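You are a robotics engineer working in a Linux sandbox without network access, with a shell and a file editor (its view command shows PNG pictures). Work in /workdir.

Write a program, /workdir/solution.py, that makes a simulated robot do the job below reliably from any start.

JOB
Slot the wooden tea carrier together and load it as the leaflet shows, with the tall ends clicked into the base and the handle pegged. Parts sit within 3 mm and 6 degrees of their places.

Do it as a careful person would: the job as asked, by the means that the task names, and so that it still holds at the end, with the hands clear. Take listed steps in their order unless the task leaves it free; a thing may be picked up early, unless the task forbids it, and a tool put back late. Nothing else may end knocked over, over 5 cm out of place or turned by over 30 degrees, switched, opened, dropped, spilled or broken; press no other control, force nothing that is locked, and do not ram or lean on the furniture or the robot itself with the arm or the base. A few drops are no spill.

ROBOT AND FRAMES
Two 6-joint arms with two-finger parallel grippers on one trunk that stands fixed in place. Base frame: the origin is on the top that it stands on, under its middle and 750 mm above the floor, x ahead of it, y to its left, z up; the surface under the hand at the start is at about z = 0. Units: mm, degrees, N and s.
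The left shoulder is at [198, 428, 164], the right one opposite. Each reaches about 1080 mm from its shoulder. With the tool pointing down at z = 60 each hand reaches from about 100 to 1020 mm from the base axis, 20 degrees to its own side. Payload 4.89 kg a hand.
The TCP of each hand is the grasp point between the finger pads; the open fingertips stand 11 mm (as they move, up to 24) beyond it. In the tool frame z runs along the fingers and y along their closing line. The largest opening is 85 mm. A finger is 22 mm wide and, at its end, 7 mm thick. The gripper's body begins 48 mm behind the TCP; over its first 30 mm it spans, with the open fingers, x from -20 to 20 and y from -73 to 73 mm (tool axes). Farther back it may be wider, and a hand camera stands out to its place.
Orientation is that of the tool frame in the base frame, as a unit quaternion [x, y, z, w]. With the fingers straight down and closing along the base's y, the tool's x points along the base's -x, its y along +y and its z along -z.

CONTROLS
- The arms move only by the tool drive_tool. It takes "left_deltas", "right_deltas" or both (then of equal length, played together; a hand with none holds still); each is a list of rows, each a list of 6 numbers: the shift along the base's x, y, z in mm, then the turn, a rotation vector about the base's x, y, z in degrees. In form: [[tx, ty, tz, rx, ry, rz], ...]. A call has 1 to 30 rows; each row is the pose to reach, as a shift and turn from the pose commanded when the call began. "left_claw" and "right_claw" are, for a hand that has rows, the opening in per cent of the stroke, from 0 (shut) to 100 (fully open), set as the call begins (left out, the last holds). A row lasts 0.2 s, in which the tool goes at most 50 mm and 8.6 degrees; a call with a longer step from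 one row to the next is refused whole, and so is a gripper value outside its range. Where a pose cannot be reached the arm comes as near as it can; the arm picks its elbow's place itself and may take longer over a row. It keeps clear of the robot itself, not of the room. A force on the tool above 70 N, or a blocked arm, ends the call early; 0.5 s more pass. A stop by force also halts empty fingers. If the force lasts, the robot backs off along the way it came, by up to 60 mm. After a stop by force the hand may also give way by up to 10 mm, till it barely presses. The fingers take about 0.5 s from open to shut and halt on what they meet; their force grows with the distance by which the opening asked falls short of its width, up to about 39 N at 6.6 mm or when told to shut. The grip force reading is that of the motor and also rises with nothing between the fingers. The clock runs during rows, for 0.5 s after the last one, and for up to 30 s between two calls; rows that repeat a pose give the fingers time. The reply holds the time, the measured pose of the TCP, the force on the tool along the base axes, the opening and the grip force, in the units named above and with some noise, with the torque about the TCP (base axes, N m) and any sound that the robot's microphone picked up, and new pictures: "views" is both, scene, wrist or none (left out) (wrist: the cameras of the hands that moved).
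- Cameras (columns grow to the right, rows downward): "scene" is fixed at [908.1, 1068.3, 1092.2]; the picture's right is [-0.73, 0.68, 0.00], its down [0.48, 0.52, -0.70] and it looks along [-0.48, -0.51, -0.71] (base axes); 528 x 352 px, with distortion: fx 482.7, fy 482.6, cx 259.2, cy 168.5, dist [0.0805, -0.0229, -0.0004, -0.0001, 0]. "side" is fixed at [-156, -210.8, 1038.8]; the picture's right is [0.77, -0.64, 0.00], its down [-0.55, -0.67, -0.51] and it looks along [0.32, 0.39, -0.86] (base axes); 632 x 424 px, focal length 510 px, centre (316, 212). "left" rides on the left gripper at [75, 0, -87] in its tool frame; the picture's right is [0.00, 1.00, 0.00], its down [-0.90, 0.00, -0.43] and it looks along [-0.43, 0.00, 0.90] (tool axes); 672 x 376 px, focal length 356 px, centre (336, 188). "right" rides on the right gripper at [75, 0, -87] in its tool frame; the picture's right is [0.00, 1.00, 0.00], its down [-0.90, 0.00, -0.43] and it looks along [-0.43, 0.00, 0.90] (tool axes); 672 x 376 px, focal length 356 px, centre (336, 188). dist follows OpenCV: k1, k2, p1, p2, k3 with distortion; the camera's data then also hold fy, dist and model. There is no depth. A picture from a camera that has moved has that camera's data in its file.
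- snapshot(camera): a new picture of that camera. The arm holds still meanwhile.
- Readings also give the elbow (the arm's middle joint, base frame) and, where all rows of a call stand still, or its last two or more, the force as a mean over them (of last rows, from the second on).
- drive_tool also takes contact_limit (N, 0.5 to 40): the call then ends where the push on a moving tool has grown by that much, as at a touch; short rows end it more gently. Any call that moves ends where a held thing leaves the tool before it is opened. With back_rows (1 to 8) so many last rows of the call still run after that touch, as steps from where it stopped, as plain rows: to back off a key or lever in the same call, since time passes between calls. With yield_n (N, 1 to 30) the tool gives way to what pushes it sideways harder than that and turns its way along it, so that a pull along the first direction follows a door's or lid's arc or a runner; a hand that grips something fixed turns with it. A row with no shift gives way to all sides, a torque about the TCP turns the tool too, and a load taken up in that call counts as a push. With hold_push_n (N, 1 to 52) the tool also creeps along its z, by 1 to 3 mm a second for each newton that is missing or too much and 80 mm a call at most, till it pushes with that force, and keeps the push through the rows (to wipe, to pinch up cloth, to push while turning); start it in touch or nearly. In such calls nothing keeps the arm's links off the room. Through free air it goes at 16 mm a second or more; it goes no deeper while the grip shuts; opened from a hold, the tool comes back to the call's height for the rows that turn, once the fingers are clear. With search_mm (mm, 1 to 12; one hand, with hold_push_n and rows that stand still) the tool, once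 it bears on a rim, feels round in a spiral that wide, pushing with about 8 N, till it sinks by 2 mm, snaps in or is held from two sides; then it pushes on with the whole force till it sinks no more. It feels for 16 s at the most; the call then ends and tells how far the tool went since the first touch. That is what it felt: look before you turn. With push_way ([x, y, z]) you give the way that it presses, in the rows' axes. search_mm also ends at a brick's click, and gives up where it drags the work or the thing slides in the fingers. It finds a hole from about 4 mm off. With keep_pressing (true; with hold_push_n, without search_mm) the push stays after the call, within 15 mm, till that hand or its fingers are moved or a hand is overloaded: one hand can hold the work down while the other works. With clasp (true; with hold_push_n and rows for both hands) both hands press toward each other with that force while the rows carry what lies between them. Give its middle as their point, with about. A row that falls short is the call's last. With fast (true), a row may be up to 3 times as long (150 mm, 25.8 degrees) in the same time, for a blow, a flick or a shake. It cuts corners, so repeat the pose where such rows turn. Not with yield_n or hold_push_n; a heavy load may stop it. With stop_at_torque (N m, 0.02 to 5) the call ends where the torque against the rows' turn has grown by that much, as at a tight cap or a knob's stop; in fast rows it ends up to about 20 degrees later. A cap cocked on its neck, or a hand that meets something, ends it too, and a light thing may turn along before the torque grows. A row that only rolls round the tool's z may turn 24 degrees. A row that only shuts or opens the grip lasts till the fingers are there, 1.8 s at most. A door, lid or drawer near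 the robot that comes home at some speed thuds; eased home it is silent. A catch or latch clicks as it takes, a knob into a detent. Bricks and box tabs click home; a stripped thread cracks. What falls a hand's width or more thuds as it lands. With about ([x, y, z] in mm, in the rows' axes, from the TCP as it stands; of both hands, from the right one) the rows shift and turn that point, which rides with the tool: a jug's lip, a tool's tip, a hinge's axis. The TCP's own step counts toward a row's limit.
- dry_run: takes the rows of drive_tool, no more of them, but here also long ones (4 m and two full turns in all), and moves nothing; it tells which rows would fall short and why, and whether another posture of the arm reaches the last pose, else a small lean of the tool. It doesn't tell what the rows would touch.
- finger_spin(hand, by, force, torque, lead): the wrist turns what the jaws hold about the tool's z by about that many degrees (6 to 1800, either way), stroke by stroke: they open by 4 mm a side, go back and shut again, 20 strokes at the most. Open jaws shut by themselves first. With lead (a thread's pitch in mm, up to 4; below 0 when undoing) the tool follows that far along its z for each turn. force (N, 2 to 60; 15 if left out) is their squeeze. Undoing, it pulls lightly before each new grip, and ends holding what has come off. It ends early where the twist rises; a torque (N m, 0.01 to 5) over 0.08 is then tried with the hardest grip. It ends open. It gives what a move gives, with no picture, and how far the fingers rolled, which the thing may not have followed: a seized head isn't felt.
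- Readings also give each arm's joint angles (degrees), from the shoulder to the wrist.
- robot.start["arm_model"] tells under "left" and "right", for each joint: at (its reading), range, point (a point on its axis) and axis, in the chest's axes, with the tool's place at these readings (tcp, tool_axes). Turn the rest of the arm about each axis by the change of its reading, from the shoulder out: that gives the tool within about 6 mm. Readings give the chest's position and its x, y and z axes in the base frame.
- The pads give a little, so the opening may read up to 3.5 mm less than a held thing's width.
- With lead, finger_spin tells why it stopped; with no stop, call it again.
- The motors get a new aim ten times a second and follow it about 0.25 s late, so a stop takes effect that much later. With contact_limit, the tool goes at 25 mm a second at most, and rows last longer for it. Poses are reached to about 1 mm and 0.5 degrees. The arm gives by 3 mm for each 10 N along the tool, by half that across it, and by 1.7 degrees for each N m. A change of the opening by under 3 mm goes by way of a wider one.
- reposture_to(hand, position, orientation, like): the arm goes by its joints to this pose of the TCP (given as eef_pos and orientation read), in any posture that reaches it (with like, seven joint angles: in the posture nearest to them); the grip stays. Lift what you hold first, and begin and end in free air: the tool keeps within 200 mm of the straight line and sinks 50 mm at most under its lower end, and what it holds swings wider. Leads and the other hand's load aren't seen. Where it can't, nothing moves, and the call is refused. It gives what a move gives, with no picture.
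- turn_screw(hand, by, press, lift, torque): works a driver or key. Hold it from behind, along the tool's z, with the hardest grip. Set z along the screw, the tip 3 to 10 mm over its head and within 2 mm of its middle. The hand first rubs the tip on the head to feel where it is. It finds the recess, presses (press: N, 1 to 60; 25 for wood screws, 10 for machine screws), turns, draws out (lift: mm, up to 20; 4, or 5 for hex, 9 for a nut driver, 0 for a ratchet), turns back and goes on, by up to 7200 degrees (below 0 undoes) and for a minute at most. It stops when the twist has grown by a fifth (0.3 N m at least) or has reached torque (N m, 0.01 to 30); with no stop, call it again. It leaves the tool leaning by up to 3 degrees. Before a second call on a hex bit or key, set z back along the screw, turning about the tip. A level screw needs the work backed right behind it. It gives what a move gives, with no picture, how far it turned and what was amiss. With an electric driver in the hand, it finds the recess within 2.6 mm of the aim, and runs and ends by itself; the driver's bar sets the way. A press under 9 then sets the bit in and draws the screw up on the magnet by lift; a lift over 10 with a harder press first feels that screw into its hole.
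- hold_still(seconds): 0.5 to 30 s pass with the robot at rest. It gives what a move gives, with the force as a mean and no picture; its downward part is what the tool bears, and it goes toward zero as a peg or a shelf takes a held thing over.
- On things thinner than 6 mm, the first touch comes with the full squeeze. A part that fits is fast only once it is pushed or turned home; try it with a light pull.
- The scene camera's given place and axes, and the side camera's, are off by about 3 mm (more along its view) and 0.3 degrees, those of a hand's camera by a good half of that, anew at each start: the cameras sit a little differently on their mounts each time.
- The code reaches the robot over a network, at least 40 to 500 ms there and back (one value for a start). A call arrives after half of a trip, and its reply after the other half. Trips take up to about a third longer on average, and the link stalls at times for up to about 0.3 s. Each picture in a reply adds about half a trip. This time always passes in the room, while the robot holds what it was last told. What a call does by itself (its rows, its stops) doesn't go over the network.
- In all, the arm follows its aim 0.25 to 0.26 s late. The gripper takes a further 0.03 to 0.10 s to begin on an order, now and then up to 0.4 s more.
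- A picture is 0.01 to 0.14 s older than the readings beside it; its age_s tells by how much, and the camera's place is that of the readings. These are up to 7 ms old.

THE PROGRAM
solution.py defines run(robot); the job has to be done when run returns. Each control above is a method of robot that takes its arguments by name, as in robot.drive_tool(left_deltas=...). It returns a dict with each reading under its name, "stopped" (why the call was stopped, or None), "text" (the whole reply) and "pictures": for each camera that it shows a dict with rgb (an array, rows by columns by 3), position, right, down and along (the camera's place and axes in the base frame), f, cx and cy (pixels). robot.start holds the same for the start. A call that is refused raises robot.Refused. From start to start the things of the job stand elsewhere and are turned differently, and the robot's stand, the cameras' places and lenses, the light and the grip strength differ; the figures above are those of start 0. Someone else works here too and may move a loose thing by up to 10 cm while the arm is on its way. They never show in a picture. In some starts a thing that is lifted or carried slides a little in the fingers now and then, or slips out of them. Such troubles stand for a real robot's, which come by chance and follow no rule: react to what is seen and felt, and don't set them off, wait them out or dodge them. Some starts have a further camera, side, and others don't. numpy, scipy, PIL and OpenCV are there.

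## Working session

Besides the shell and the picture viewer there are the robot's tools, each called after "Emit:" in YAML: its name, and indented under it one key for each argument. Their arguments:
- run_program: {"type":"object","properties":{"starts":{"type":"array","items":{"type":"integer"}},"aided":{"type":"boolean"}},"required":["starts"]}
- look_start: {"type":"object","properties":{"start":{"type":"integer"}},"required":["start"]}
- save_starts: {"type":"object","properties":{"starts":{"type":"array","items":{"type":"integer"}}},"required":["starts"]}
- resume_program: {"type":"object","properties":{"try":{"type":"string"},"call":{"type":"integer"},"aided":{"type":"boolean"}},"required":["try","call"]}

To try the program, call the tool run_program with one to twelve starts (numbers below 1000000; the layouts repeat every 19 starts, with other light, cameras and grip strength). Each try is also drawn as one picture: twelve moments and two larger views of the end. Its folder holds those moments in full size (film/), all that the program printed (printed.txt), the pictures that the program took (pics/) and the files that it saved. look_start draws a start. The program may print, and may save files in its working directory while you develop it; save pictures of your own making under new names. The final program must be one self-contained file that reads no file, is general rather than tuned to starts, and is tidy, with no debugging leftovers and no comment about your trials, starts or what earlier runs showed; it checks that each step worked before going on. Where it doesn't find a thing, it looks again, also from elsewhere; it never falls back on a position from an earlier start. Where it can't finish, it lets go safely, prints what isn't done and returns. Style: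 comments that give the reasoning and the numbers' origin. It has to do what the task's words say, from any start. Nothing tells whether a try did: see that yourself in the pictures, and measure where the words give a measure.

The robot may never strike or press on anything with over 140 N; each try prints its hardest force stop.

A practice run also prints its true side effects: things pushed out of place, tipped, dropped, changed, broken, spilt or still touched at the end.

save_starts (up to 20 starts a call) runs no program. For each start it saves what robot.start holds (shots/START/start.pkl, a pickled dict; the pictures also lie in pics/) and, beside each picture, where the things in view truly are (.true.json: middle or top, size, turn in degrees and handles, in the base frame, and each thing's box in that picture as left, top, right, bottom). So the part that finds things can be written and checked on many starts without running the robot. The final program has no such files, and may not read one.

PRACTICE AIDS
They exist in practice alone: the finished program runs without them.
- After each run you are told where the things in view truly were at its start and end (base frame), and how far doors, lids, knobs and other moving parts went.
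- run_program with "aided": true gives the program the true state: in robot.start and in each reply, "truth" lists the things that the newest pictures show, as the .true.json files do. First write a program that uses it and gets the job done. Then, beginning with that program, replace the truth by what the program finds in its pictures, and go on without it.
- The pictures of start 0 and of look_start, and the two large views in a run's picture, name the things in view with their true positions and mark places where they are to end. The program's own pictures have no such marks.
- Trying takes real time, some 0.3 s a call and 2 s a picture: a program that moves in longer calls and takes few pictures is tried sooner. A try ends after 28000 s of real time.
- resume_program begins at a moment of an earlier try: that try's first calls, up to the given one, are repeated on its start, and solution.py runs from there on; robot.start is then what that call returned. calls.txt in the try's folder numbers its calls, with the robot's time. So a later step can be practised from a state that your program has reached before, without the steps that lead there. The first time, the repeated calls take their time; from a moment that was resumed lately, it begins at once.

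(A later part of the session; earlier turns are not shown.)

```bash
cd /workdir && wc -l src/*.py dev/*.py
```

```text
   386 src/a_geometry.py
   199 src/b_arms.py
   295 src/c_motion.py
   264 src/d_vision.py
   220 src/e_find.py
   199 src/f_eyes.py
   155 src/g_plan.py
   215 src/h_job.py
    54 dev/base.py
     5 dev/blob.py
    17 dev/e1.py
    39 dev/e2.py
    54 dev/e3.py
    22 dev/e4.py
    40 dev/e5.py
    22 dev/fake.py
    43 dev/g1.py
    20 dev/p1.py
    15 dev/s1.py
    11 dev/s2.py
     9 dev/sheet.py
    17 dev/show.py
    42 dev/state.py
    25 dev/truth.py
    35 dev/util.py
    55 dev/vt.py
    23 dev/x1.py
    35 dev/x2.py
    33 dev/x3.py
     8 dev/x4.py
  2557 total
## 22 Dec 13:10
src: a_geometry b_arms c_motion d_vision e_find f_eyes g_plan h_job. Survey+calibrate works on real sim (run 011, state_41.pkl). shots/N/found.pkl = found layout (dev/vt.py layout(n)); dev/p1.py = offline plan check.
dev/state.py: Counting, save_state, load_state, shot; ./blob.sh runs/X CALL -> dev/blob.py (BLOB, CALL) for resume.
Offline infeasible so far: creamer turn (1,15), bar corridor (8,13), lying peg (8), near-base things (8 creamer,10 lid,11 bar+peg,13 peg,17 pot)
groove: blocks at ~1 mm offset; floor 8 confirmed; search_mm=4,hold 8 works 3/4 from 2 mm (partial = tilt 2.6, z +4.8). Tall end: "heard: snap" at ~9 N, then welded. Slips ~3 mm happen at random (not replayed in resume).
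```

```bash
cd /workdir && cat src/a_geometry.py src/b_arms.py
```

```text
"""Slots the wooden tea carrier together and loads it, in the leaflet's order.

The hand cameras find the parts and fit their edge models. Each grasp and path is chosen with
a model of both arms and of what stands on the table. Joints are made by feel, because their
play (0.4 mm a side) is finer than the arms' steps, and each is checked before the next one.
Units: mm, degrees, N. A pose is a 4 x 4 matrix in the base frame unless it is named otherwise.
"""
import functools
import itertools

import cv2
import numpy as np
from scipy import ndimage
from scipy.spatial import cKDTree
from scipy.spatial.transform import Rotation

X, Y, Z = np.eye(3)


class Trouble(Exception):
    """A step did not work out; the text says what was seen or felt."""


class NoWay(Trouble):
    """No free way was found, or the robot would not follow it; nothing was touched."""


# ---------------------------------------------------------------------------------------------
# Poses
# ---------------------------------------------------------------------------------------------

def pose(x=0.0, y=0.0, z=0.0, yaw=0.0, pitch=0.0, roll=0.0):
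    T = np.eye(4)
    T[:3, :3] = Rotation.from_euler("ZYX", [yaw, pitch, roll], degrees=True).as_matrix()
    T[:3, 3] = x, y, z
    return T


def inv(T):
    out = np.eye(4)
    out[:3, :3] = T[:3, :3].T
    out[:3, 3] = -T[:3, :3].T @ T[:3, 3]
    return out


def apply(T, points):
    return np.asarray(points, float) @ T[:3, :3].T + T[:3, 3]


def twist(step):
    """The pose for a shift and a rotation vector, six numbers."""
    T = np.eye(4)
    T[:3, :3] = Rotation.from_rotvec(step[3:], degrees=True).as_matrix()
    T[:3, 3] = step[:3]
    return T


def untwist(T):
    return np.r_[T[:3, 3], Rotation.from_matrix(T[:3, :3]).as_rotvec(degrees=True)]


def moved(T, shift):
    out = T.copy()
    out[:3, 3] += shift
    return out


def delta(start, end):
    """The shift and turn in base axes from one pose to another: a row of drive_tool."""
    turn = Rotation.from_matrix(end[:3, :3] @ start[:3, :3].T)
    return np.r_[end[:3, 3] - start[:3, 3], turn.as_rotvec(degrees=True)]


def between(start, end, share):
    step = delta(start, end) * share
    T = twist(step)
    T[:3, :3] = T[:3, :3] @ start[:3, :3]
    T[:3, 3] += start[:3, 3]
    return T


def norm(v):
    return np.linalg.norm(v, axis=-1)


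def unit(v):
    return v / np.maximum(norm(v), 1e-9)[..., None]


def yaw_of(T):
    return np.degrees(np.arctan2(T[1, 0], T[0, 0]))


def tilt_of(T):
    return np.degrees(np.arccos(np.clip(T[2, 2], -1, 1)))


def wrap(angle, period=360):
    return (angle + period / 2) % period - period / 2


def beads(start, end, spacing):
    """Evenly spaced points from start to end, both included."""
    start, end = np.array(start, float), np.array(end, float)
    return np.linspace(start, end, max(2, int(np.ceil(norm(end - start) / spacing)) + 1))


FINGERS_DOWN = pose(pitch=180)  # the tool's z down and its camera on the side of -x


def tool_at(x, y, z, yaw=0.0, lean=0.0):
    """A tool pose. A lean above 0 points the fingers away from the camera's side."""
    return pose(x, y, z, yaw, -lean) @ FINGERS_DOWN


# ---------------------------------------------------------------------------------------------
# Shapes: solids to keep clear of, balls for when they are carried, and edges to look for
# ---------------------------------------------------------------------------------------------

def lift_outline(points, axis, level):
    """Points of a flat outline in space; the outline's axes are the two other than `axis`."""
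    return np.insert(np.asarray(points, float), axis, level, axis=1)


def outward_normals(outline):
    sides = np.roll(outline, -1, 0) - outline
    area = np.sum(outline[:, 0] * sides[:, 1] - outline[:, 1] * sides[:, 0])
    return unit(np.c_[sides[:, 1], -sides[:, 0]]) * np.sign(area)


class Solid:
    """A convex outline drawn out along one axis from low to high."""

    def __init__(self, outline, axis, low, high):
        outline = np.array(outline, float)
        sides = outward_normals(outline)
        self.normals = np.vstack([lift_outline(sides, axis, 0), np.eye(3)[axis], -np.eye(3)[axis]])
        self.offsets = np.r_[np.sum(sides * outline, 1), high, -low]
        self.corners = np.vstack([lift_outline(outline, axis, level) for level in (low, high)])

    def distance(self, points):
        heights = points @ self.normals.T - self.offsets
        side, cap = heights[..., :-2].max(-1), heights[..., -2:].max(-1)
        outside = np.hypot(np.maximum(side, 0), np.maximum(cap, 0))
        return outside + np.minimum(np.maximum(side, cap), 0)

    def hides(self, eye, points, grow):
        """Whether the solid, grown all round, stands between the eye and each point."""
        room = self.offsets + grow - self.normals @ eye
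        rate = (points - eye) @ self.normals.T
        rate[np.abs(rate) < 1e-9] = 1e-9
        reach = room / rate
        enter = np.where(rate < 0, reach, 0).max(1)
        leave = np.where(rate > 0, reach, 1).min(1)
        return np.maximum(enter, 0) < np.minimum(leave, 1)


def block(x0, x1, y0, y1, z0, z1):
    return Solid([(x0, y0), (x1, y0), (x1, y1), (x0, y1)], 2, z0, z1)


def drum(radius, z0, z1):
    angles = np.radians(np.arange(0, 360, 22.5))
    return Solid(radius * np.c_[np.cos(angles), np.sin(angles)], 2, z0, z1)


def mirrored(half):
    """An outline that is symmetric about its second axis, from its right half."""
    return list(half) + [(-a, b) for a, b in reversed(half)]


def outline_edges(outline, axis, low, high, hole=False):
    """Edges of a drawn-out outline as (start, end, one face's normal, the other's)."""
    outline = np.array(outline, float)
    sides = lift_outline(outward_normals(outline), axis, 0) * (-1 if hole else 1)
    lower, upper = (lift_outline(outline, axis, level) for level in (low, high))
    cap, edges = np.eye(3)[axis], []
    for i in range(len(outline)):
        j = (i + 1) % len(outline)
        edges += [(lower[i], lower[j], sides[i], -cap), (upper[i], upper[j], sides[i], cap)]
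        if sides[i] @ sides[j] < 0.8:
            edges.append((lower[j], upper[j], sides[i], sides[j]))
    return edges


class Shape:
    """A thing's form in its own frame, whose origin is the middle of its foot.

    edges are straight; rings are (x, radius, z, +1 for an outer or -1 for an inner rim, +1 if
    the flat face looks up); walls are (radius, z, radius, z) of turned surfaces, which show
    only their contour.
    """

    def __init__(self, name, solids, balls=(), edges=(), rings=(), walls=(), pitch=4.0):
        self.name, self.solids, self.walls = name, solids, walls
        self.balls = np.array(balls, float).reshape(-1, 4)
        corners = np.vstack([solid.corners for solid in solids])
        self.low, self.high = corners.min(0), corners.max(0)
        self.middle, self.radius = (self.low + self.high) / 2, norm(self.high - self.low) / 2
        self.round = len(walls) > 0
        rows = []  # point, tangent, two normals, number of the edge
        for number, (start, end, first, second) in enumerate(edges):
            start, end = np.array(start, float), np.array(end, float)
            length = norm(end - start)
            along = (end - start) / length
            if length >= 5:  # shorter edges drown in the blur of their corners
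                spacing = pitch if length > 20 else 1.5
                rows += [np.r_[point, along, first, second, number]
                         for point in beads(start + 2 * along, end - 2 * along, spacing)]
        for number, (x, radius, z, outer, up) in enumerate(rings, len(edges)):
            for a in np.linspace(0, 2 * np.pi, int(np.clip(2.5 * radius, 20, 56)), False):
                out = np.array([np.cos(a), np.sin(a), 0])
                rows.append(np.r_[radius * out + (x, 0, z), np.cross(Z, out), outer * out, up * Z,
                                  number])
        self.samples = np.array(rows).reshape(-1, 13)

    def distance(self, points):
        return np.min([solid.distance(points) for solid in self.solids], 0)

    def edges_seen_from(self, eye):
        """Points, tangents and edge numbers of the edges that face the eye (own frame)."""
        s = self.samples
        sight = unit(eye - s[:, :3])
        s = s[np.maximum(np.sum(sight * s[:, 6:9], 1), np.sum(sight * s[:, 9:12], 1)) > 0.05]
        parts = [s[:, [0, 1, 2, 3, 4, 5, 12]]]
        away, heading = max(norm(eye[:2]), 1e-6), np.arctan2(eye[1], eye[0])
        for number, (r0, z0, r1, z1) in enumerate(self.walls):
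            # The contour lies where the wall's normal is square to the line of sight.
            slope = (r1 - r0) / (z1 - z0)
            cosine = (r0 + slope * (eye[2] - z0)) / away
            for side in (-1, 1) if abs(cosine) < 0.95 else ():
                a = heading + side * np.arccos(cosine)
                ends = [np.array([r * np.cos(a), r * np.sin(a), z]) for r, z in ((r0, z0), (r1, z1))]
                points = beads(*ends, 2.5)
                tail = np.r_[unit(ends[1] - ends[0]), -3 * number - side - 2]
                parts.append(np.c_[points, np.tile(tail, (len(points), 1))])
        s = np.vstack(parts)
        return s[:, :3], s[:, 3:6], s[:, 6]


def balls_along(path, radius, spacing):
    return [(*point, radius) for start, end in zip(path, path[1:])
            for point in beads(start, end, spacing)]


# The kit's sizes, measured on hand-camera pictures redrawn on a millimetre grid.
BASE_TOP, GROOVE_FLOOR = 18.0, 8.0
END_GROOVE, CROSS_GROOVE, RAIL_NOTCH = 114.0, 38.0, 74.0  # from the carrier's middle
WINDOW = 115.0     # the middle of a tall end's 20 x 16 window above its foot
PEG_HOLE = 130.0   # from the bar's middle
PEG_SHAFT = 22.0   # the length of a peg below its head
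RACK_FLOOR, BAR_REST = 5.0, 24.0  # where boards stand in their racks and the bar lies on its own


def notched(level, depth, places):
    """Outline points, toward -x, of 9 mm notches with 2.5 mm chamfers; depth < 0 cuts down."""
    lip = np.sign(depth) * 2.5
    return [(x + dx, level + dz) for x in sorted(places, reverse=True) for dx, dz in (
        (7, 0), (4.5, lip), (4.5, depth), (-4.5, depth), (-4.5, lip), (-7, 0))]


def board(name, outline, pieces, holes=()):
    """An 8 mm board along x. The solid pieces are convex and leave the notches filled."""
    edges = outline_edges(outline, 1, -4, 4)
    for hole in holes:
        edges += outline_edges(hole, 1, -4, 4, hole=True)
    balls = []
    for piece in pieces:
        piece = np.array(piece, float)
        inner = lift_outline(piece - 4 * np.sign(piece - piece.mean(0)), 1, 0)
        balls += balls_along([*inner, inner[0]], 4.5, 14)
    return Shape(name, [Solid(piece, 1, -4, 4) for piece in pieces], balls, edges)


def plain_board(name, half, height, top=(), bottom=()):
    outline = ([(half, 0), (half, height)] + notched(height, -21, top)
               + [(-half, height), (-half, 0)] + notched(0, 21.5, bottom)[::-1])
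    return board(name, outline, [mirrored([(half, 0), (half, height)])])


def tall_end():
    neck = [(25, 100), (22.5, 125), (19.5, 131), (13, 134)]
    outline = mirrored([(90, 0), (90, 52)] + notched(52, -21, [RAIL_NOTCH]) + [(55, 52)] + neck)
    pieces = [mirrored([(90, 0), (90, 52)]), mirrored([(55, 52), (25, 100)]), mirrored(neck)]
    return board("tall end", outline, pieces, [mirrored([(10, WINDOW - 8), (10, WINDOW + 8)])])


def grooved_base():
    def top_edges(x, half_x, half_y, hole):
        outline = [(x + a * half_x, b * half_y) for a, b in ((-1, -1), (1, -1), (1, 1), (-1, 1))]
        edges = outline_edges(outline, 2, 0, BASE_TOP, hole)
        return [edge for edge in edges if min(edge[0][2], edge[1][2]) > 0]

    edges = top_edges(0, 134, 98, False)
    for x in (-END_GROOVE, -CROSS_GROOVE, CROSS_GROOVE, END_GROOVE):
        edges += top_edges(x, 4.5, 90.6, True)
    rim = [(x, y, 10) for x, y in ((-125, -89), (125, -89), (125, 89), (-125, 89), (-125, -89))]
    return Shape("base", [block(-134, 134, -98, 98, 0, BASE_TOP)], balls_along(rim, 9.5, 12), edges)


def handle_bar():
    outline = mirrored([(146, -9), (149, -6), (149, 6), (146, 9)])
    edges = outline_edges(outline, 2, 0, 14)
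    edges = [edge for edge in edges if max(abs(edge[0][0]), abs(edge[1][0])) < 149]
    for end in (-1, 1):  # the tips are chamfered by 3 mm all round
        edges += [((149 * end, -6, z), (149 * end, 6, z), end * X, up * Z)
                  for z, up in ((11, 1), (3, -1))]
        edges += [((149 * end, 6 * side, 3), (149 * end, 6 * side, 11), end * X, side * Y)
                  for side in (-1, 1)]
    return Shape("handle bar", [block(-146, 146, -9, 9, 0, 14)],
                 balls_along([(-141, 0, 7), (141, 0, 7)], 9, 12), edges,
                 rings=[(x, 4.4, 14, -1, 1) for x in (-PEG_HOLE, PEG_HOLE)])


def rack(name, half_x, half_y, height):
    outline = mirrored([(half_x, -half_y), (half_x, half_y)])
    edges = [edge for edge in outline_edges(outline, 2, 0, height) if edge[3][2] > 0]
    return Shape(name, [block(-half_x, half_x, -half_y, half_y, 0, height)], edges=edges)


def leaflet():
    """420 x 300 mm, leaning back at 60 degrees over a foot 200 deep; origin under its lower edge."""
    corners = [(0, -210, 2), (0, 210, 2), (150, 210, 262), (150, -210, 262)]
    face = np.array([-0.866, 0, 0.5])
    edges = [(corners[i - 1], corners[i], face, face) for i in range(4)]
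    return Shape("leaflet", [Solid([(0, 0), (200, 0), (152, 262), (149, 262)], 1, -210, 210)],
                 edges=edges, pitch=8)


def turned(name, steps, rings, walls, edges=()):
    """A round thing; steps are (radius, z0, z1) of the drums that make it up."""
    balls = []
    for radius, z0, z1 in steps:
        small = min(radius, 6.0, (z1 - z0) / 2)
        count = 1 if small == radius else int(np.ceil(radius / 2))
        for a in np.linspace(0, 2 * np.pi, count, False):
            foot = (radius - small) * np.array([np.cos(a), np.sin(a), 0])
            balls += balls_along([foot + (z0 + small) * Z, foot + (z1 - small) * Z], small, 16)
    return Shape(name, [drum(*step) for step in steps], balls, edges,
                 [(0, *ring) for ring in rings], walls)


def creamer():
    """A belly under a flared rim, which is drawn out toward +x for the spout."""
    edges = []
    for side in (-1, 1):  # the rim shows as a bright line with two edges
        rim = [(28 + side, -2.5), (28 + side, 2.5)] + [
            (21.6 + 1.2 * side) * np.array([np.cos(a), np.sin(a)]) for a in np.radians(np.linspace(44, 316, 15))]
        edges += [edge for edge in outline_edges(rim, 2, 0, 74, hole=side < 0) if edge[3][2] > 0]
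    return turned("creamer", [(26.5, 0, 42), (22.5, 42, 74)], [],
                  [(26.5, 9, 26.5, 22), (26, 29, 21, 48)], edges)


BASE, TALL_END, BAR, LEAFLET = grooved_base(), tall_end(), handle_bar(), leaflet()
CROSS = plain_board("cross board", 90, 52, top=(-RAIL_NOTCH, 0, RAIL_NOTCH))
CENTRE = plain_board("centre board", 108, 42, bottom=(-CROSS_GROOVE, CROSS_GROOVE))
RAIL = plain_board("side rail", 128, 42,
                   bottom=(-END_GROOVE, -CROSS_GROOVE, CROSS_GROOVE, END_GROOVE))
END_RACK, RAIL_RACK = rack("end rack", 99, 77, 18), rack("rail rack", 135, 57, 18)
BAR_RACK = rack("bar rack", 110, 36, BAR_REST)
PEG = turned("peg", [(4, 0, PEG_SHAFT), (7.5, PEG_SHAFT, 50)],
             [(7.2, 49, 1, 1), (7.3, PEG_SHAFT + 0.5, 1, -1)], [(7.5, 25, 7.5, 46), (4, 6, 4, 20)])
CUP = turned("cup", [(22, 0, 20), (25.5, 20, 40), (27.5, 40, 68)],
             [(27.5, 68, 1, 1), (24.3, 68, -1, 1)], [(22.5, 4, 27.3, 40), (27.5, 44, 27.5, 65)])
POT = turned("sugar pot", [(27, 0, 58)],
             [(27, 58, 1, 1), (23.5, 58, -1, 1), (26.5, 1.5, 1, -1)], [(27, 5, 27, 55)])
CREAMER = creamer()
LID = turned("lid", [(27, 0, 10), (7.5, 10, 27)],
             [(27, 6.5, 1, 1), (7.3, 26, 1, 1)], [(7.5, 15, 7.5, 24)])

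# The camera mast between the arms: foot, bracket and pole.
MAST = Shape("mast", [drum(56, 0, 75), block(-120, 80, -34, 34, 70, 112),
                      Solid([(-21, 100), (15, 100), (-210, 1050), (-246, 1050)], 1, -18, 18)])


class Thing:
    """Something on the table, in a hand or in the carrier, and where it is believed to be."""

    def __init__(self, shape, at):
        self.shape, self.pose = shape, at
        self.name = shape.name
        self.group = [self]  # the things that it stands in or with, itself included

    @property
    def middle(self):
        return apply(self.pose, self.shape.middle)


# ---------------------------------------------------------------------------------------------
# The arms: kinematics and room
# ---------------------------------------------------------------------------------------------

OPEN = 85.0  # the full stroke


def fingertip(gap):
    """How far the tips stand beyond the TCP: the pads swing on 57 mm links, from 24 to 11."""
    return 24 - 54.6 * (1 - np.sqrt(1 - ((gap / 2 - 5.2) / 57.15) ** 2))


def linkage(gap):
    """(y, z) in the tool frame of one finger's root, outer pivot and knuckle."""
    tip = fingertip(gap)
    knuckle = np.interp(gap, (0, 30, OPEN), (56, 61, 65)), -np.interp(gap, (0, 30, OPEN), (63, 72, 86))
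    return (gap / 2 + 8, tip - 42), (gap / 2 + 26, tip - 50), knuckle


@functools.cache
def hand_balls(gap):
    """The gripper with its camera as balls in the tool frame, from its silhouettes."""
    tip, (root, pivot, knuckle) = fingertip(gap), linkage(gap)
    balls = [(0, y, z, 20) for y, z in ((-7, -68), (7, -68), (-22, -80), (22, -80))]
    balls += [(25 * np.cos(a), 25 * np.sin(a), -111, 15) for a in np.arange(8) * np.pi / 4]
    balls += [(0, 0, -135, 40), (81, 0, -97, 20), (60, 0, -108, 10), (46, 0, -115, 10),
              (-39, 0, -95, 19), (-39, 0, -108, 19)]
    for side in (-1, 1):
        for x in (-7.5, 0, 7.5):
            y = side * (gap / 2 + 3.6)
            balls += balls_along([(x, y, tip - 3.6), (x, y, tip - 33)], 3.6, 8)
        for x in (-1, 1):
            y = side * (gap / 2 + 9)
            balls += balls_along([(4 * x, y, tip - 11), (4 * x, y, tip - 34)], 4.7, 8)
            path = [(8.5 * x, side * y, z) for y, z in ((18, -66), root, pivot, knuckle)]
            balls += balls_along(path, 8.5, 14)
    return np.array(balls, float)


@functools.cache
def hand_shape(gap):
    """The gripper as solids in the tool frame, for what it hides."""
    tip, (root, pivot, knuckle) = fingertip(gap), linkage(gap)
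    solids = [block(-20, 20, -28, 28, -100, -48), drum(38, -200, -97)]
    for side in (-1, 1):
        def piece(points, half):
            points = np.array(points, np.float32) * np.float32([side, 1])
            return Solid(cv2.convexHull(points)[:, 0], 0, -half, half)

        inner = gap / 2
        solids += [piece([(inner, tip), (inner + 7, tip), (inner, tip - 38), (inner + 7, tip - 38)], 11),
                   piece([(inner + y, tip - z) for y in (7, 14) for z in (5, 45)], 8),
                   piece([np.add(point, (y, z)) for point in ((18, -66), root, pivot, knuckle)
                          for y in (-7, 7) for z in (-7, 7)], 18)]
    return Shape("hand", solids)


class Arm:
    """One arm: its joints, its gripper and what that holds."""

    def __init__(self, name, model, chest):
        self.name, self.side = name, 1 if name == "right" else -1
        points = np.array(model["point"]) + chest
        self.hub = np.round(points[0])  # on the first axis, level with the shoulder
        across = unit(points[1] - points[0])
        self.offsets = (points[[1, 3, 5]] - points[0]) @ across  # upper arm, forearm, wrist
        self.upper = np.sqrt(norm(points[3] - points[1]) ** 2 - np.diff(self.offsets)[0] ** 2)
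        self.fore = norm(points[4] - points[3])
        tcp, fingers = np.array(model["tcp"]) + chest, np.array(model["tool_axes"][2])
        self.tool_length = (tcp - points[5]) @ fingers
        self.wrist = norm(tcp - self.tool_length * fingers - points[5])
        # Limits with 4 degrees to spare, and away from the stretched elbow and the straight
        # wrist, where small tool moves need large joint moves.
        self.limits = np.delete(np.array(model["range"]), 2, 0) + (4, -4)
        self.limits[2, 0], self.limits[4] = 18, (25, 155)
        self.q, self.tool, self.gap = np.zeros(6), np.eye(4), OPEN
        self.held, self.grip = None, None  # a thing, and its pose in the tool frame
        self.lens = np.eye(4)              # the reported camera in the tool frame
        self.eye = np.eye(4)               # the true camera in the frame of the reported one
        self.level = 0.0                   # what to add to the heights that this arm reports

    def frames(self, q):
        """The joints' places, the shoulder's side and the tool's poses for rows of angles."""
        a = np.radians(np.atleast_2d(q)).T[:, :, None]
        ahead = np.cos(a[0]) * X + self.side * np.sin(a[0]) * Y
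        across = self.side * np.cross(Z, ahead)

        def toward(angle):
            return np.sin(angle) * ahead + np.cos(angle) * Z

        elbow = self.hub + self.upper * toward(a[1])
        wrist1 = elbow + self.fore * toward(a[1] + a[2])
        link = toward(a[1] + a[2] - a[3] + np.pi / 2)
        wrist2 = wrist1 + self.offsets[2] * across
        wrist3 = wrist2 + self.wrist * link
        z = np.sin(a[4]) * toward(a[1] + a[2] - a[3] + np.pi) + np.cos(a[4]) * across
        x = -np.cos(a[5]) * link - self.side * np.sin(a[5]) * np.cross(z, link)
        tools = np.tile(np.eye(4), (len(x), 1, 1))
        tools[:, :3] = np.stack([x, np.cross(z, x), z, wrist3 + self.tool_length * z], 2)
        return (elbow, wrist1, wrist2, wrist3, link, ahead, across), tools

    def tools(self, q):
        return self.frames(q)[1]

    def solve(self, tools):
        """Joint angles in the elbow-up posture for tool poses; NaN where there are none."""
        tools = np.asarray(tools).reshape(-1, 4, 4)
        x, z = tools[:, :3, 0], tools[:, :3, 2]
        w = tools[:, :3, 3] - self.tool_length * z - self.hub
        with np.errstate(invalid="ignore", divide="ignore"):
            share = self.offsets[2] / norm(w[:, :2])
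            share[share > 0.85] = np.nan  # the first joint would have to race here
            heading = np.arctan2(w[:, 1], w[:, 0]) - self.side * np.arcsin(share)
            ahead = np.c_[np.cos(heading), np.sin(heading), 0 * heading]
            bend = np.arccos(np.sum(z * self.side * np.cross(Z, ahead), 1))
            pitch = np.arctan2(-np.sum(z * ahead, 1), -z[:, 2])
            link = np.cos(pitch)[:, None] * ahead - np.sin(pitch)[:, None] * Z
            w = w - self.wrist * link
            out, up = np.sum(w * ahead, 1), w[:, 2]
            elbow = np.arccos((out ** 2 + up ** 2 - self.upper ** 2 - self.fore ** 2)
                              / (2 * self.upper * self.fore))
            shoulder = np.arctan2(out, up) - np.arctan2(self.fore * np.sin(elbow),
                                                        self.upper + self.fore * np.cos(elbow))
            roll = np.arctan2(-self.side * np.sum(x * np.cross(z, link), 1), -np.sum(x * link, 1))
            q = np.degrees(np.c_[self.side * heading, shoulder, elbow, shoulder + elbow - pitch,
                                 bend, roll])
            q[:, 0] = wrap(q[:, 0])
            q[~np.all((q > self.limits[:, 0]) & (q < self.limits[:, 1]), 1)] = np.nan
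        return q

    def link_balls(self, q):
        """Balls of the column, upper arm, forearm and wrist for rows of angles, and the tools.

        The radii are those of the housings and tubes as the scene camera shows them; toward the
        elbow they are 20 mm more, since the robot's own guard keeps that much further off there.
        """
        (elbow, wrist1, wrist2, wrist3, link, ahead, across), tools = self.frames(q)
        hub, z = self.hub + 0 * elbow, tools[:, :3, 2]
        outer, inner = self.offsets[0] * across, self.offsets[1] * across

        def row(start, end, radius, count):
            centres = np.linspace(start, end, count, axis=1)
            return np.concatenate([centres, np.full((len(centres), count, 1), radius)], 2)

        cap = [row(hub + outer + 46 * across + 38 * (np.cos(a) * ahead + np.sin(a) * Z),
                   hub, 22, 1) for a in np.arange(8) * np.pi / 4]
        groups = ([row(hub * (1, 1, 0), hub * (1, 1, 0), 77, 1),
                   row(hub * (1, 1, 0.3), hub + 10 * Z, 64, 5)],
                  [row(hub + 0.5 * outer, hub + outer, 62, 3), *cap,
                   row(hub + outer, elbow + outer, np.linspace(50, 74, 13)[:, None], 13),
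                   row(elbow + 1.1 * outer, elbow + inner, 74, 5)],
                  [row(elbow + inner, wrist1 + inner, 42, 13),
                   row(elbow + inner, 0.8 * elbow + 0.2 * wrist1 + inner, 56, 3)],
                  [row(wrist1 - 20 * across, wrist2, 44, 6), row(wrist2 - 22 * link, wrist3, 44, 5),
                   row(wrist3 - 22 * z, wrist3 + 80 * z, 43, 5)])
        return [np.concatenate(group, 1) for group in groups], tools

    def carried_balls(self, tools, gap, load=None):
        """Balls of the gripper and of its load, (shape, pose in the tool frame), at tool poses."""
        def place(balls):
            centres = balls[:, :3] @ tools[:, :3, :3].transpose(0, 2, 1) + tools[:, None, :3, 3]
            return np.concatenate([centres, np.tile(balls[:, 3:], (len(tools), 1, 1))], 2)

        held = np.zeros((0, 4))
        if load:
            held = np.c_[apply(load[1], load[0].balls[:, :3]), load[0].balls[:, 3]]
        return place(hand_balls(round(gap))), place(held)

    @property
    def load(self):
        return (self.held.shape, self.grip) if self.held else None

    def all_balls(self, q):
        links, tools = self.link_balls(q)
        return np.concatenate([*links, *self.carried_balls(tools, self.gap, self.load)], 1)[0]


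def gaps_between(first, second):
    """The least gap, for each configuration, between two sets of balls."""
    if not first.shape[-2] or not second.shape[-2]:
        return np.full(len(first), np.inf)
    a, b = first[..., :3], second[..., :3]
    squares = (np.sum(a * a, -1)[..., None] + np.sum(b * b, -1)[..., None, :]
               - 2 * a @ np.swapaxes(b, -1, -2))
    gaps = np.sqrt(np.maximum(squares, 0)) - first[..., 3:] - second[..., None, :, 3]
    return gaps.min((-1, -2))


def gaps_to(things, balls, enough=60.0):
    """The least gap, for each configuration, from balls to things; exact up to `enough`."""
    gaps = np.full(balls.shape[:2], enough)
    for thing in things:
        near = norm(balls[..., :3] - thing.middle) - balls[..., 3] < thing.shape.radius + enough
        if near.any():
            found = thing.shape.distance(apply(inv(thing.pose), balls[near][:, :3]))
            gaps[near] = np.minimum(gaps[near], found - balls[near][:, 3])
    return gaps.min(1, initial=enough)
```

```bash
cd /workdir && cat src/c_motion.py
```

```text
# ---------------------------------------------------------------------------------------------
# Moving
# ---------------------------------------------------------------------------------------------

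ROW_SHIFT, ROW_TURN = 45.0, 8.0  # a little under what a row may do
TRAVEL_MARGIN = 20.0   # to things, for fast moves: these cut corners by some 10 mm
ROBOT_MARGIN = 26.0    # the robot's own guard stops the arm at about 20 mm by this model
OVER_ALL = 165.0       # above the tallest thing that somebody may move (a tall end, 142)
TABLE_X = -90.0, 680.0  # a load stays over this part of the table, in case it slips

# Where the arms do not go: the chairs behind the table and the wall beyond it.
KEEP_OUT = [Thing(Shape("chairs", [block(-900, -260, -1200, 1200, -300, 200)]), np.eye(4)),
            Thing(Shape("wall", [block(860, 1200, -1500, 1500, -300, 1500)]), np.eye(4)),
            Thing(MAST, np.eye(4))]


def sweep(poses, shift=12.0, turn=4.0):
    """Poses close enough together to check the straight runs between the given ones."""
    out = [poses[0]]
    for start, end in zip(poses, poses[1:]):
        step = delta(start, end)
        count = int(np.ceil(max(norm(step[:3]) / shift, norm(step[3:]) / turn, 1)))
        out += [between(start, end, (i + 1) / count) for i in range(count)]
    return np.array(out)


def camera_pose(picture):
    T = np.eye(4)
    T[:3] = np.array([picture[key] for key in ("right", "down", "along", "position")]).T
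    T[:3, :3] = Rotation.from_matrix(T[:3, :3]).as_matrix()
    return T


def eased(length):
    """Shares of a run that is `length` full rows long; it starts and ends with short rows."""
    count = int(np.ceil(length + min(1.6, 3 * length) + 1e-6))
    steps = np.minimum(0.25 + 0.4 * np.minimum(np.arange(count), np.arange(count)[::-1]), 1)
    while steps.sum() < length:
        steps = np.insert(steps, len(steps) // 2, 1.0)
    return np.cumsum(steps) / steps.sum()


class Run:
    """Straight runs of the tool close to things, with the opening and the load that it has.

    `gripped` may touch the fingers, and `bearing` may touch the load.
    """

    def __init__(self, poses, gap, load=None, gripped=(), bearing=(), margin=2.0):
        self.poses, self.gap, self.load = poses, gap, load
        self.gripped, self.bearing, self.margin = gripped, bearing, margin


class Rig:
    """The two arms among the things on the table."""

    def __init__(self, robot):
        self.robot, start = robot, robot.start
        chest = np.array(start["chest position"])
        self.arms = [Arm(name, start["arm_model"][name], chest) for name in ("left", "right")]
        self.things = []
        self.robot_margin = ROBOT_MARGIN
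        self.heard = []
        self.random = np.random.default_rng(0)
        self.read(start)
        for arm in self.arms:
            arm.aim = arm.tool
            arm.lens = inv(arm.tool) @ camera_pose(start["pictures"][arm.name])

    def other(self, arm):
        return self.arms[arm is self.arms[0]]

    def read(self, reply):
        for arm in self.arms:
            arm.tool = np.eye(4)
            arm.tool[:3, :3] = Rotation.from_quat(reply[arm.name + "_orientation"]).as_matrix()
            arm.tool[:3, 3] = reply[arm.name + "_eef_pos"] + arm.level * Z
            arm.q = np.delete(reply[arm.name + "_joint angles"], 2)
            arm.gap = min(reply[arm.name + "_finger_gap"], OPEN)
            arm.force = np.array(reply[arm.name + "_force"])
            arm.torque = np.array(reply[arm.name + "_wrist_torque"])
            if arm.held:
                arm.held.pose = arm.tool @ arm.grip
        return reply

    # --- room ---

    def slack(self, arm, q, run=None, partner=None):
        """For rows of angles, the clearance beyond what is needed; below 0 they are not free.

        Without a run, the hand is as it is now and needs room to travel. `partner` gives
        the other arm's balls where it is not to be taken as it stands.
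        """
        run = run or Run(None, arm.gap, arm.load, margin=TRAVEL_MARGIN)
        other = self.other(arm)
        (column, upper, fore, wrist), tools = arm.link_balls(q)
        hand, load = arm.carried_balls(tools, run.gap, run.load)
        links, end = np.concatenate([upper, fore, wrist], 1), np.concatenate([hand, load], 1)
        moving = np.concatenate([links, end], 1)
        things = [thing for thing in self.things if thing not in (arm.held, other.held)]
        partner = other.all_balls(other.q) if partner is None else partner
        gaps = [gaps_to(things, links) - 8,
                gaps_to([t for t in things if t not in run.gripped], hand) - run.margin,
                gaps_to([t for t in things if t not in (*run.gripped, *run.bearing)], load)
                - run.margin,
                gaps_to(KEEP_OUT, moving) - 15,
                gaps_between(end, np.concatenate([column, upper], 1)) - self.robot_margin,
                gaps_between(np.concatenate([fore, wrist], 1), column) - self.robot_margin,
                gaps_between(end, fore) - 10,
                gaps_between(moving, partner) - self.robot_margin,
                (links[..., 2] - links[..., 3]).min(1) - 20,
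                (hand[..., 2] - hand[..., 3]).min(1) - min(run.margin, 10) + 1]
        if run.load:
            middle = (tools @ run.load[1])[:, 0] @ np.r_[run.load[0].middle, 1]
            gaps += [middle - TABLE_X[0], TABLE_X[1] - middle]
            if not run.bearing:
                gaps.append((load[..., 2] - load[..., 3]).min(1) - run.margin)
        return np.min(gaps, 0)

    def room_for(self, arm, runs, partner=None):
        """The least slack along the runs, or -inf where the arm cannot follow them."""
        angles = [arm.solve(sweep(run.poses)) for run in runs]
        if any(np.isnan(q).any() or np.abs(np.diff(q, axis=0)).max(initial=0) > 40 for q in angles):
            return -np.inf
        least = np.inf
        for run, q in zip(runs, angles):
            for part in (q[-1:], q[:-1]):  # the end is the likeliest to be tight
                if len(part) and least >= 0:
                    least = min(least, self.slack(arm, part, run, partner).min())
        return least

    def post(self, arm):
        """The balls of an arm that stay where they are however it moves."""
        return arm.link_balls(arm.q)[0][0][0]

    # --- planning ---

    def free(self, arm, path, allowance):
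        """Whether a path of straight legs in joint space is free."""
        for start, end in zip(path, path[1:]):
            q = beads(start, end, 3.0)
            for part in (q[1::5], np.delete(q, np.s_[1::5], 0)):
                if not len(part):
                    continue
                # An end that is itself tight may be left or neared, but not made tighter.
                allowed = np.min([np.where(norm(part - at) < 25, spare, 0) for at, spare in allowance], 0)
                if (self.slack(arm, part) < allowed).any():
                    return False
        return True

    def route(self, arm, goal, wander):
        """Joint angles from here to the goal: straight, else up and over, else by wandering."""
        start = arm.q
        allowance = [(q, min(self.slack(arm, q)[0] - 2, 0)) for q in (start, goal)]
        if self.free(arm, [start, goal], allowance):
            return [start, goal]
        ends = arm.tools(np.array([start, goal]))
        for height in (300, 380, 460, 540):
            lifted = arm.solve([moved(T, max(height - T[2, 3], 0) * Z) for T in ends])
            path = [start, *lifted, goal]
            if not np.isnan(lifted).any() and self.free(arm, path, allowance):
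                return path
        trees = [[start]], [[goal]]  # each entry is a path from the tree's root
        for turn in range(wander):
            heading, out = np.radians(self.random.uniform(-180, 180)), self.random.uniform(250, 700)
            spot = arm.hub + out * np.array([np.cos(heading), np.sin(heading), 0])
            q = arm.solve(tool_at(*spot[:2], self.random.uniform(250, 600),
                                  self.random.uniform(-180, 180)))[0]
            if np.isnan(q[0]) or self.slack(arm, q)[0] < 0:
                continue
            reached = []
            for tree in trees:
                near = sorted(tree, key=lambda path: norm(path[-1] - q))[:3]
                path = next((p for p in near if self.free(arm, [p[-1], q], allowance)), None)
                if path:
                    tree.append(path + [q])
                    reached.append(path)
            if len(reached) == 2:
                return reached[0] + [q] + reached[1][::-1]
        return None

    def rests(self, arm):
        """Joint angles in which the idle arm can wait, hand high, the nearest first."""
        q = [arm.solve(tool_at(*(arm.hub[:2] + out * np.array([np.cos(a), np.sin(a)])), height,
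                               np.degrees(a)))[0]
             for a in np.radians(np.arange(-120, 121, 20)) for out, height in ((380, 400), (330, 560))]
        return sorted((a for a in q if not np.isnan(a[0])), key=lambda a: norm(a - arm.q))

    def rest_for(self, arm, runs):
        """Where the other arm can wait while this one makes the runs: angles, or None."""
        other = self.other(arm)
        if self.room_for(arm, runs) >= 0:
            return other.q
        for q in self.rests(other):
            if (self.room_for(arm, runs, other.all_balls(q)) >= 0
                    and self.slack(other, q, partner=self.post(arm))[0] >= 0):
                return q
        return None

    def travel(self, arm, target, runs=(), alone=False):
        """Takes the hand through free air to a pose. Unless it is to move alone, the other arm
        makes room for the way there and for the runs that are to follow."""
        goal, other = arm.solve(target)[0], self.other(arm)
        if np.isnan(goal[0]):
            raise NoWay(f"the {arm.name} hand cannot reach {target[:3, 3].round()}")
        runs = [*runs, Run([target], arm.gap, arm.load)]
        here = other.q
        for wander in (0, 120):
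            for rest in [here] + ([] if alone else self.rests(other)):
                if self.room_for(arm, runs, other.all_balls(rest)) < 0:
                    continue
                aside = [here] if rest is here else self.route(other, rest, 0)
                if aside is None:
                    continue
                other.q = rest
                path = self.route(arm, goal, wander)
                other.q = here
                if path:
                    self.follow(other, aside)
                    return self.follow(arm, path)
                if wander:
                    wander //= 2
        raise NoWay(f"no free way for the {arm.name} hand to {target[:3, 3].round()}")

    # --- driving ---

    def drive(self, arm, poses, opening=None, **options):
        """One call of drive_tool through the poses. Returns its reply."""
        options[arm.name + "_deltas"] = [delta(arm.aim, T).tolist() for T in poses]
        if opening is not None:
            options[arm.name + "_claw"] = float(np.clip(100 * opening / OPEN, 0, 100))
        reply = self.read(self.robot.drive_tool(**options))
        self.heard += [line for line in reply["text"].splitlines() if line.startswith("heard")]
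        # Rows count from the pose last commanded. After a stop that is where the tool stands.
        arm.aim = poses[-1]
        if reply["stopped"] or "hold_push_n" in options or "out of reach" in reply["text"]:
            arm.aim = arm.tool
        return reply

    def drive_all(self, arm, poses):
        """Drives through free air; anything that stops the hand there is a trouble."""
        turn = sum(norm(delta(a, b)[3:]) for a, b in zip([arm.aim, *poses], poses))
        most = 30 if turn < 170 else 21  # a rotation vector stands for half a turn at most
        for part in np.array_split(np.array(poses), int(np.ceil(len(poses) / most))):
            reply = self.drive(arm, part)
            if reply["stopped"]:
                raise Trouble(f"the {arm.name} hand was stopped on its way: {reply['stopped']}")
            if "out of reach" in reply["text"] and norm(delta(part[-1], arm.tool)) > 3:
                raise NoWay(f"the {arm.name} hand fell short of {part[-1][:3, 3].round()}")

    def follow(self, arm, path):
        poses = []
        for start, end in zip(path, path[1:]):
            if np.abs(end - start).max() < 0.1:
                continue
            tools = arm.tools(np.linspace(start, end, 40))
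            steps = np.array([delta(a, b) for a, b in zip(tools, tools[1:])])
            rows = np.r_[0, np.cumsum(np.max([norm(steps[:, :3]) / ROW_SHIFT, norm(steps[:, 3:]) / ROW_TURN,
                                              np.full(39, np.abs(end - start).max() / 39 / 14)], 0))]
            shares = np.interp(eased(rows[-1]) * rows[-1], rows, np.linspace(0, 1, 40))
            poses += list(arm.tools(start + shares[:, None] * (end - start)))
        if poses:
            self.drive_all(arm, poses)

    def line(self, arm, *targets, speed=ROW_SHIFT):
        """Straight moves through free air, with rows of `speed` mm at most."""
        poses = []
        for start, end in zip([arm.aim, *targets], targets):
            step = delta(start, end)
            length = max(norm(step[:3]) / speed, norm(step[3:]) / ROW_TURN, 0.01)
            poses += [between(start, end, share) for share in eased(length)]
        self.drive_all(arm, poses)

    def feel(self, arm, target, limit, step=4.0):
        """A slow straight move that ends at a touch of `limit` N. Returns whether it did."""
        move = delta(arm.aim, target)
        count = int(np.clip(np.ceil(max(norm(move[:3]) / step, norm(move[3:]) / 1.5)), 1, 30))
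        rows = [between(arm.aim, target, (i + 1) / count) for i in range(count)]
        return bool(self.drive(arm, rows, contact_limit=limit)["stopped"])

    def settle(self, arm, target, point=(0, 0, 0), within=0.5):
        """Corrects the aim until a point that rides on the tool reads right. The joints stick
        and slip by about 0.7 mm, so three corrections do all that can be done."""
        for _ in range(3):
            off = apply(target, point) - apply(arm.tool, point)
            turn = delta(arm.tool, target)[3:]
            if norm(off) < within and norm(turn) < 0.3:
                break
            self.drive(arm, [target @ inv(arm.tool) @ arm.aim] * 2)

    def open(self, arm, gap):
        if abs(arm.gap - gap) > 1.5:
            self.drive(arm, [arm.aim], gap)
```

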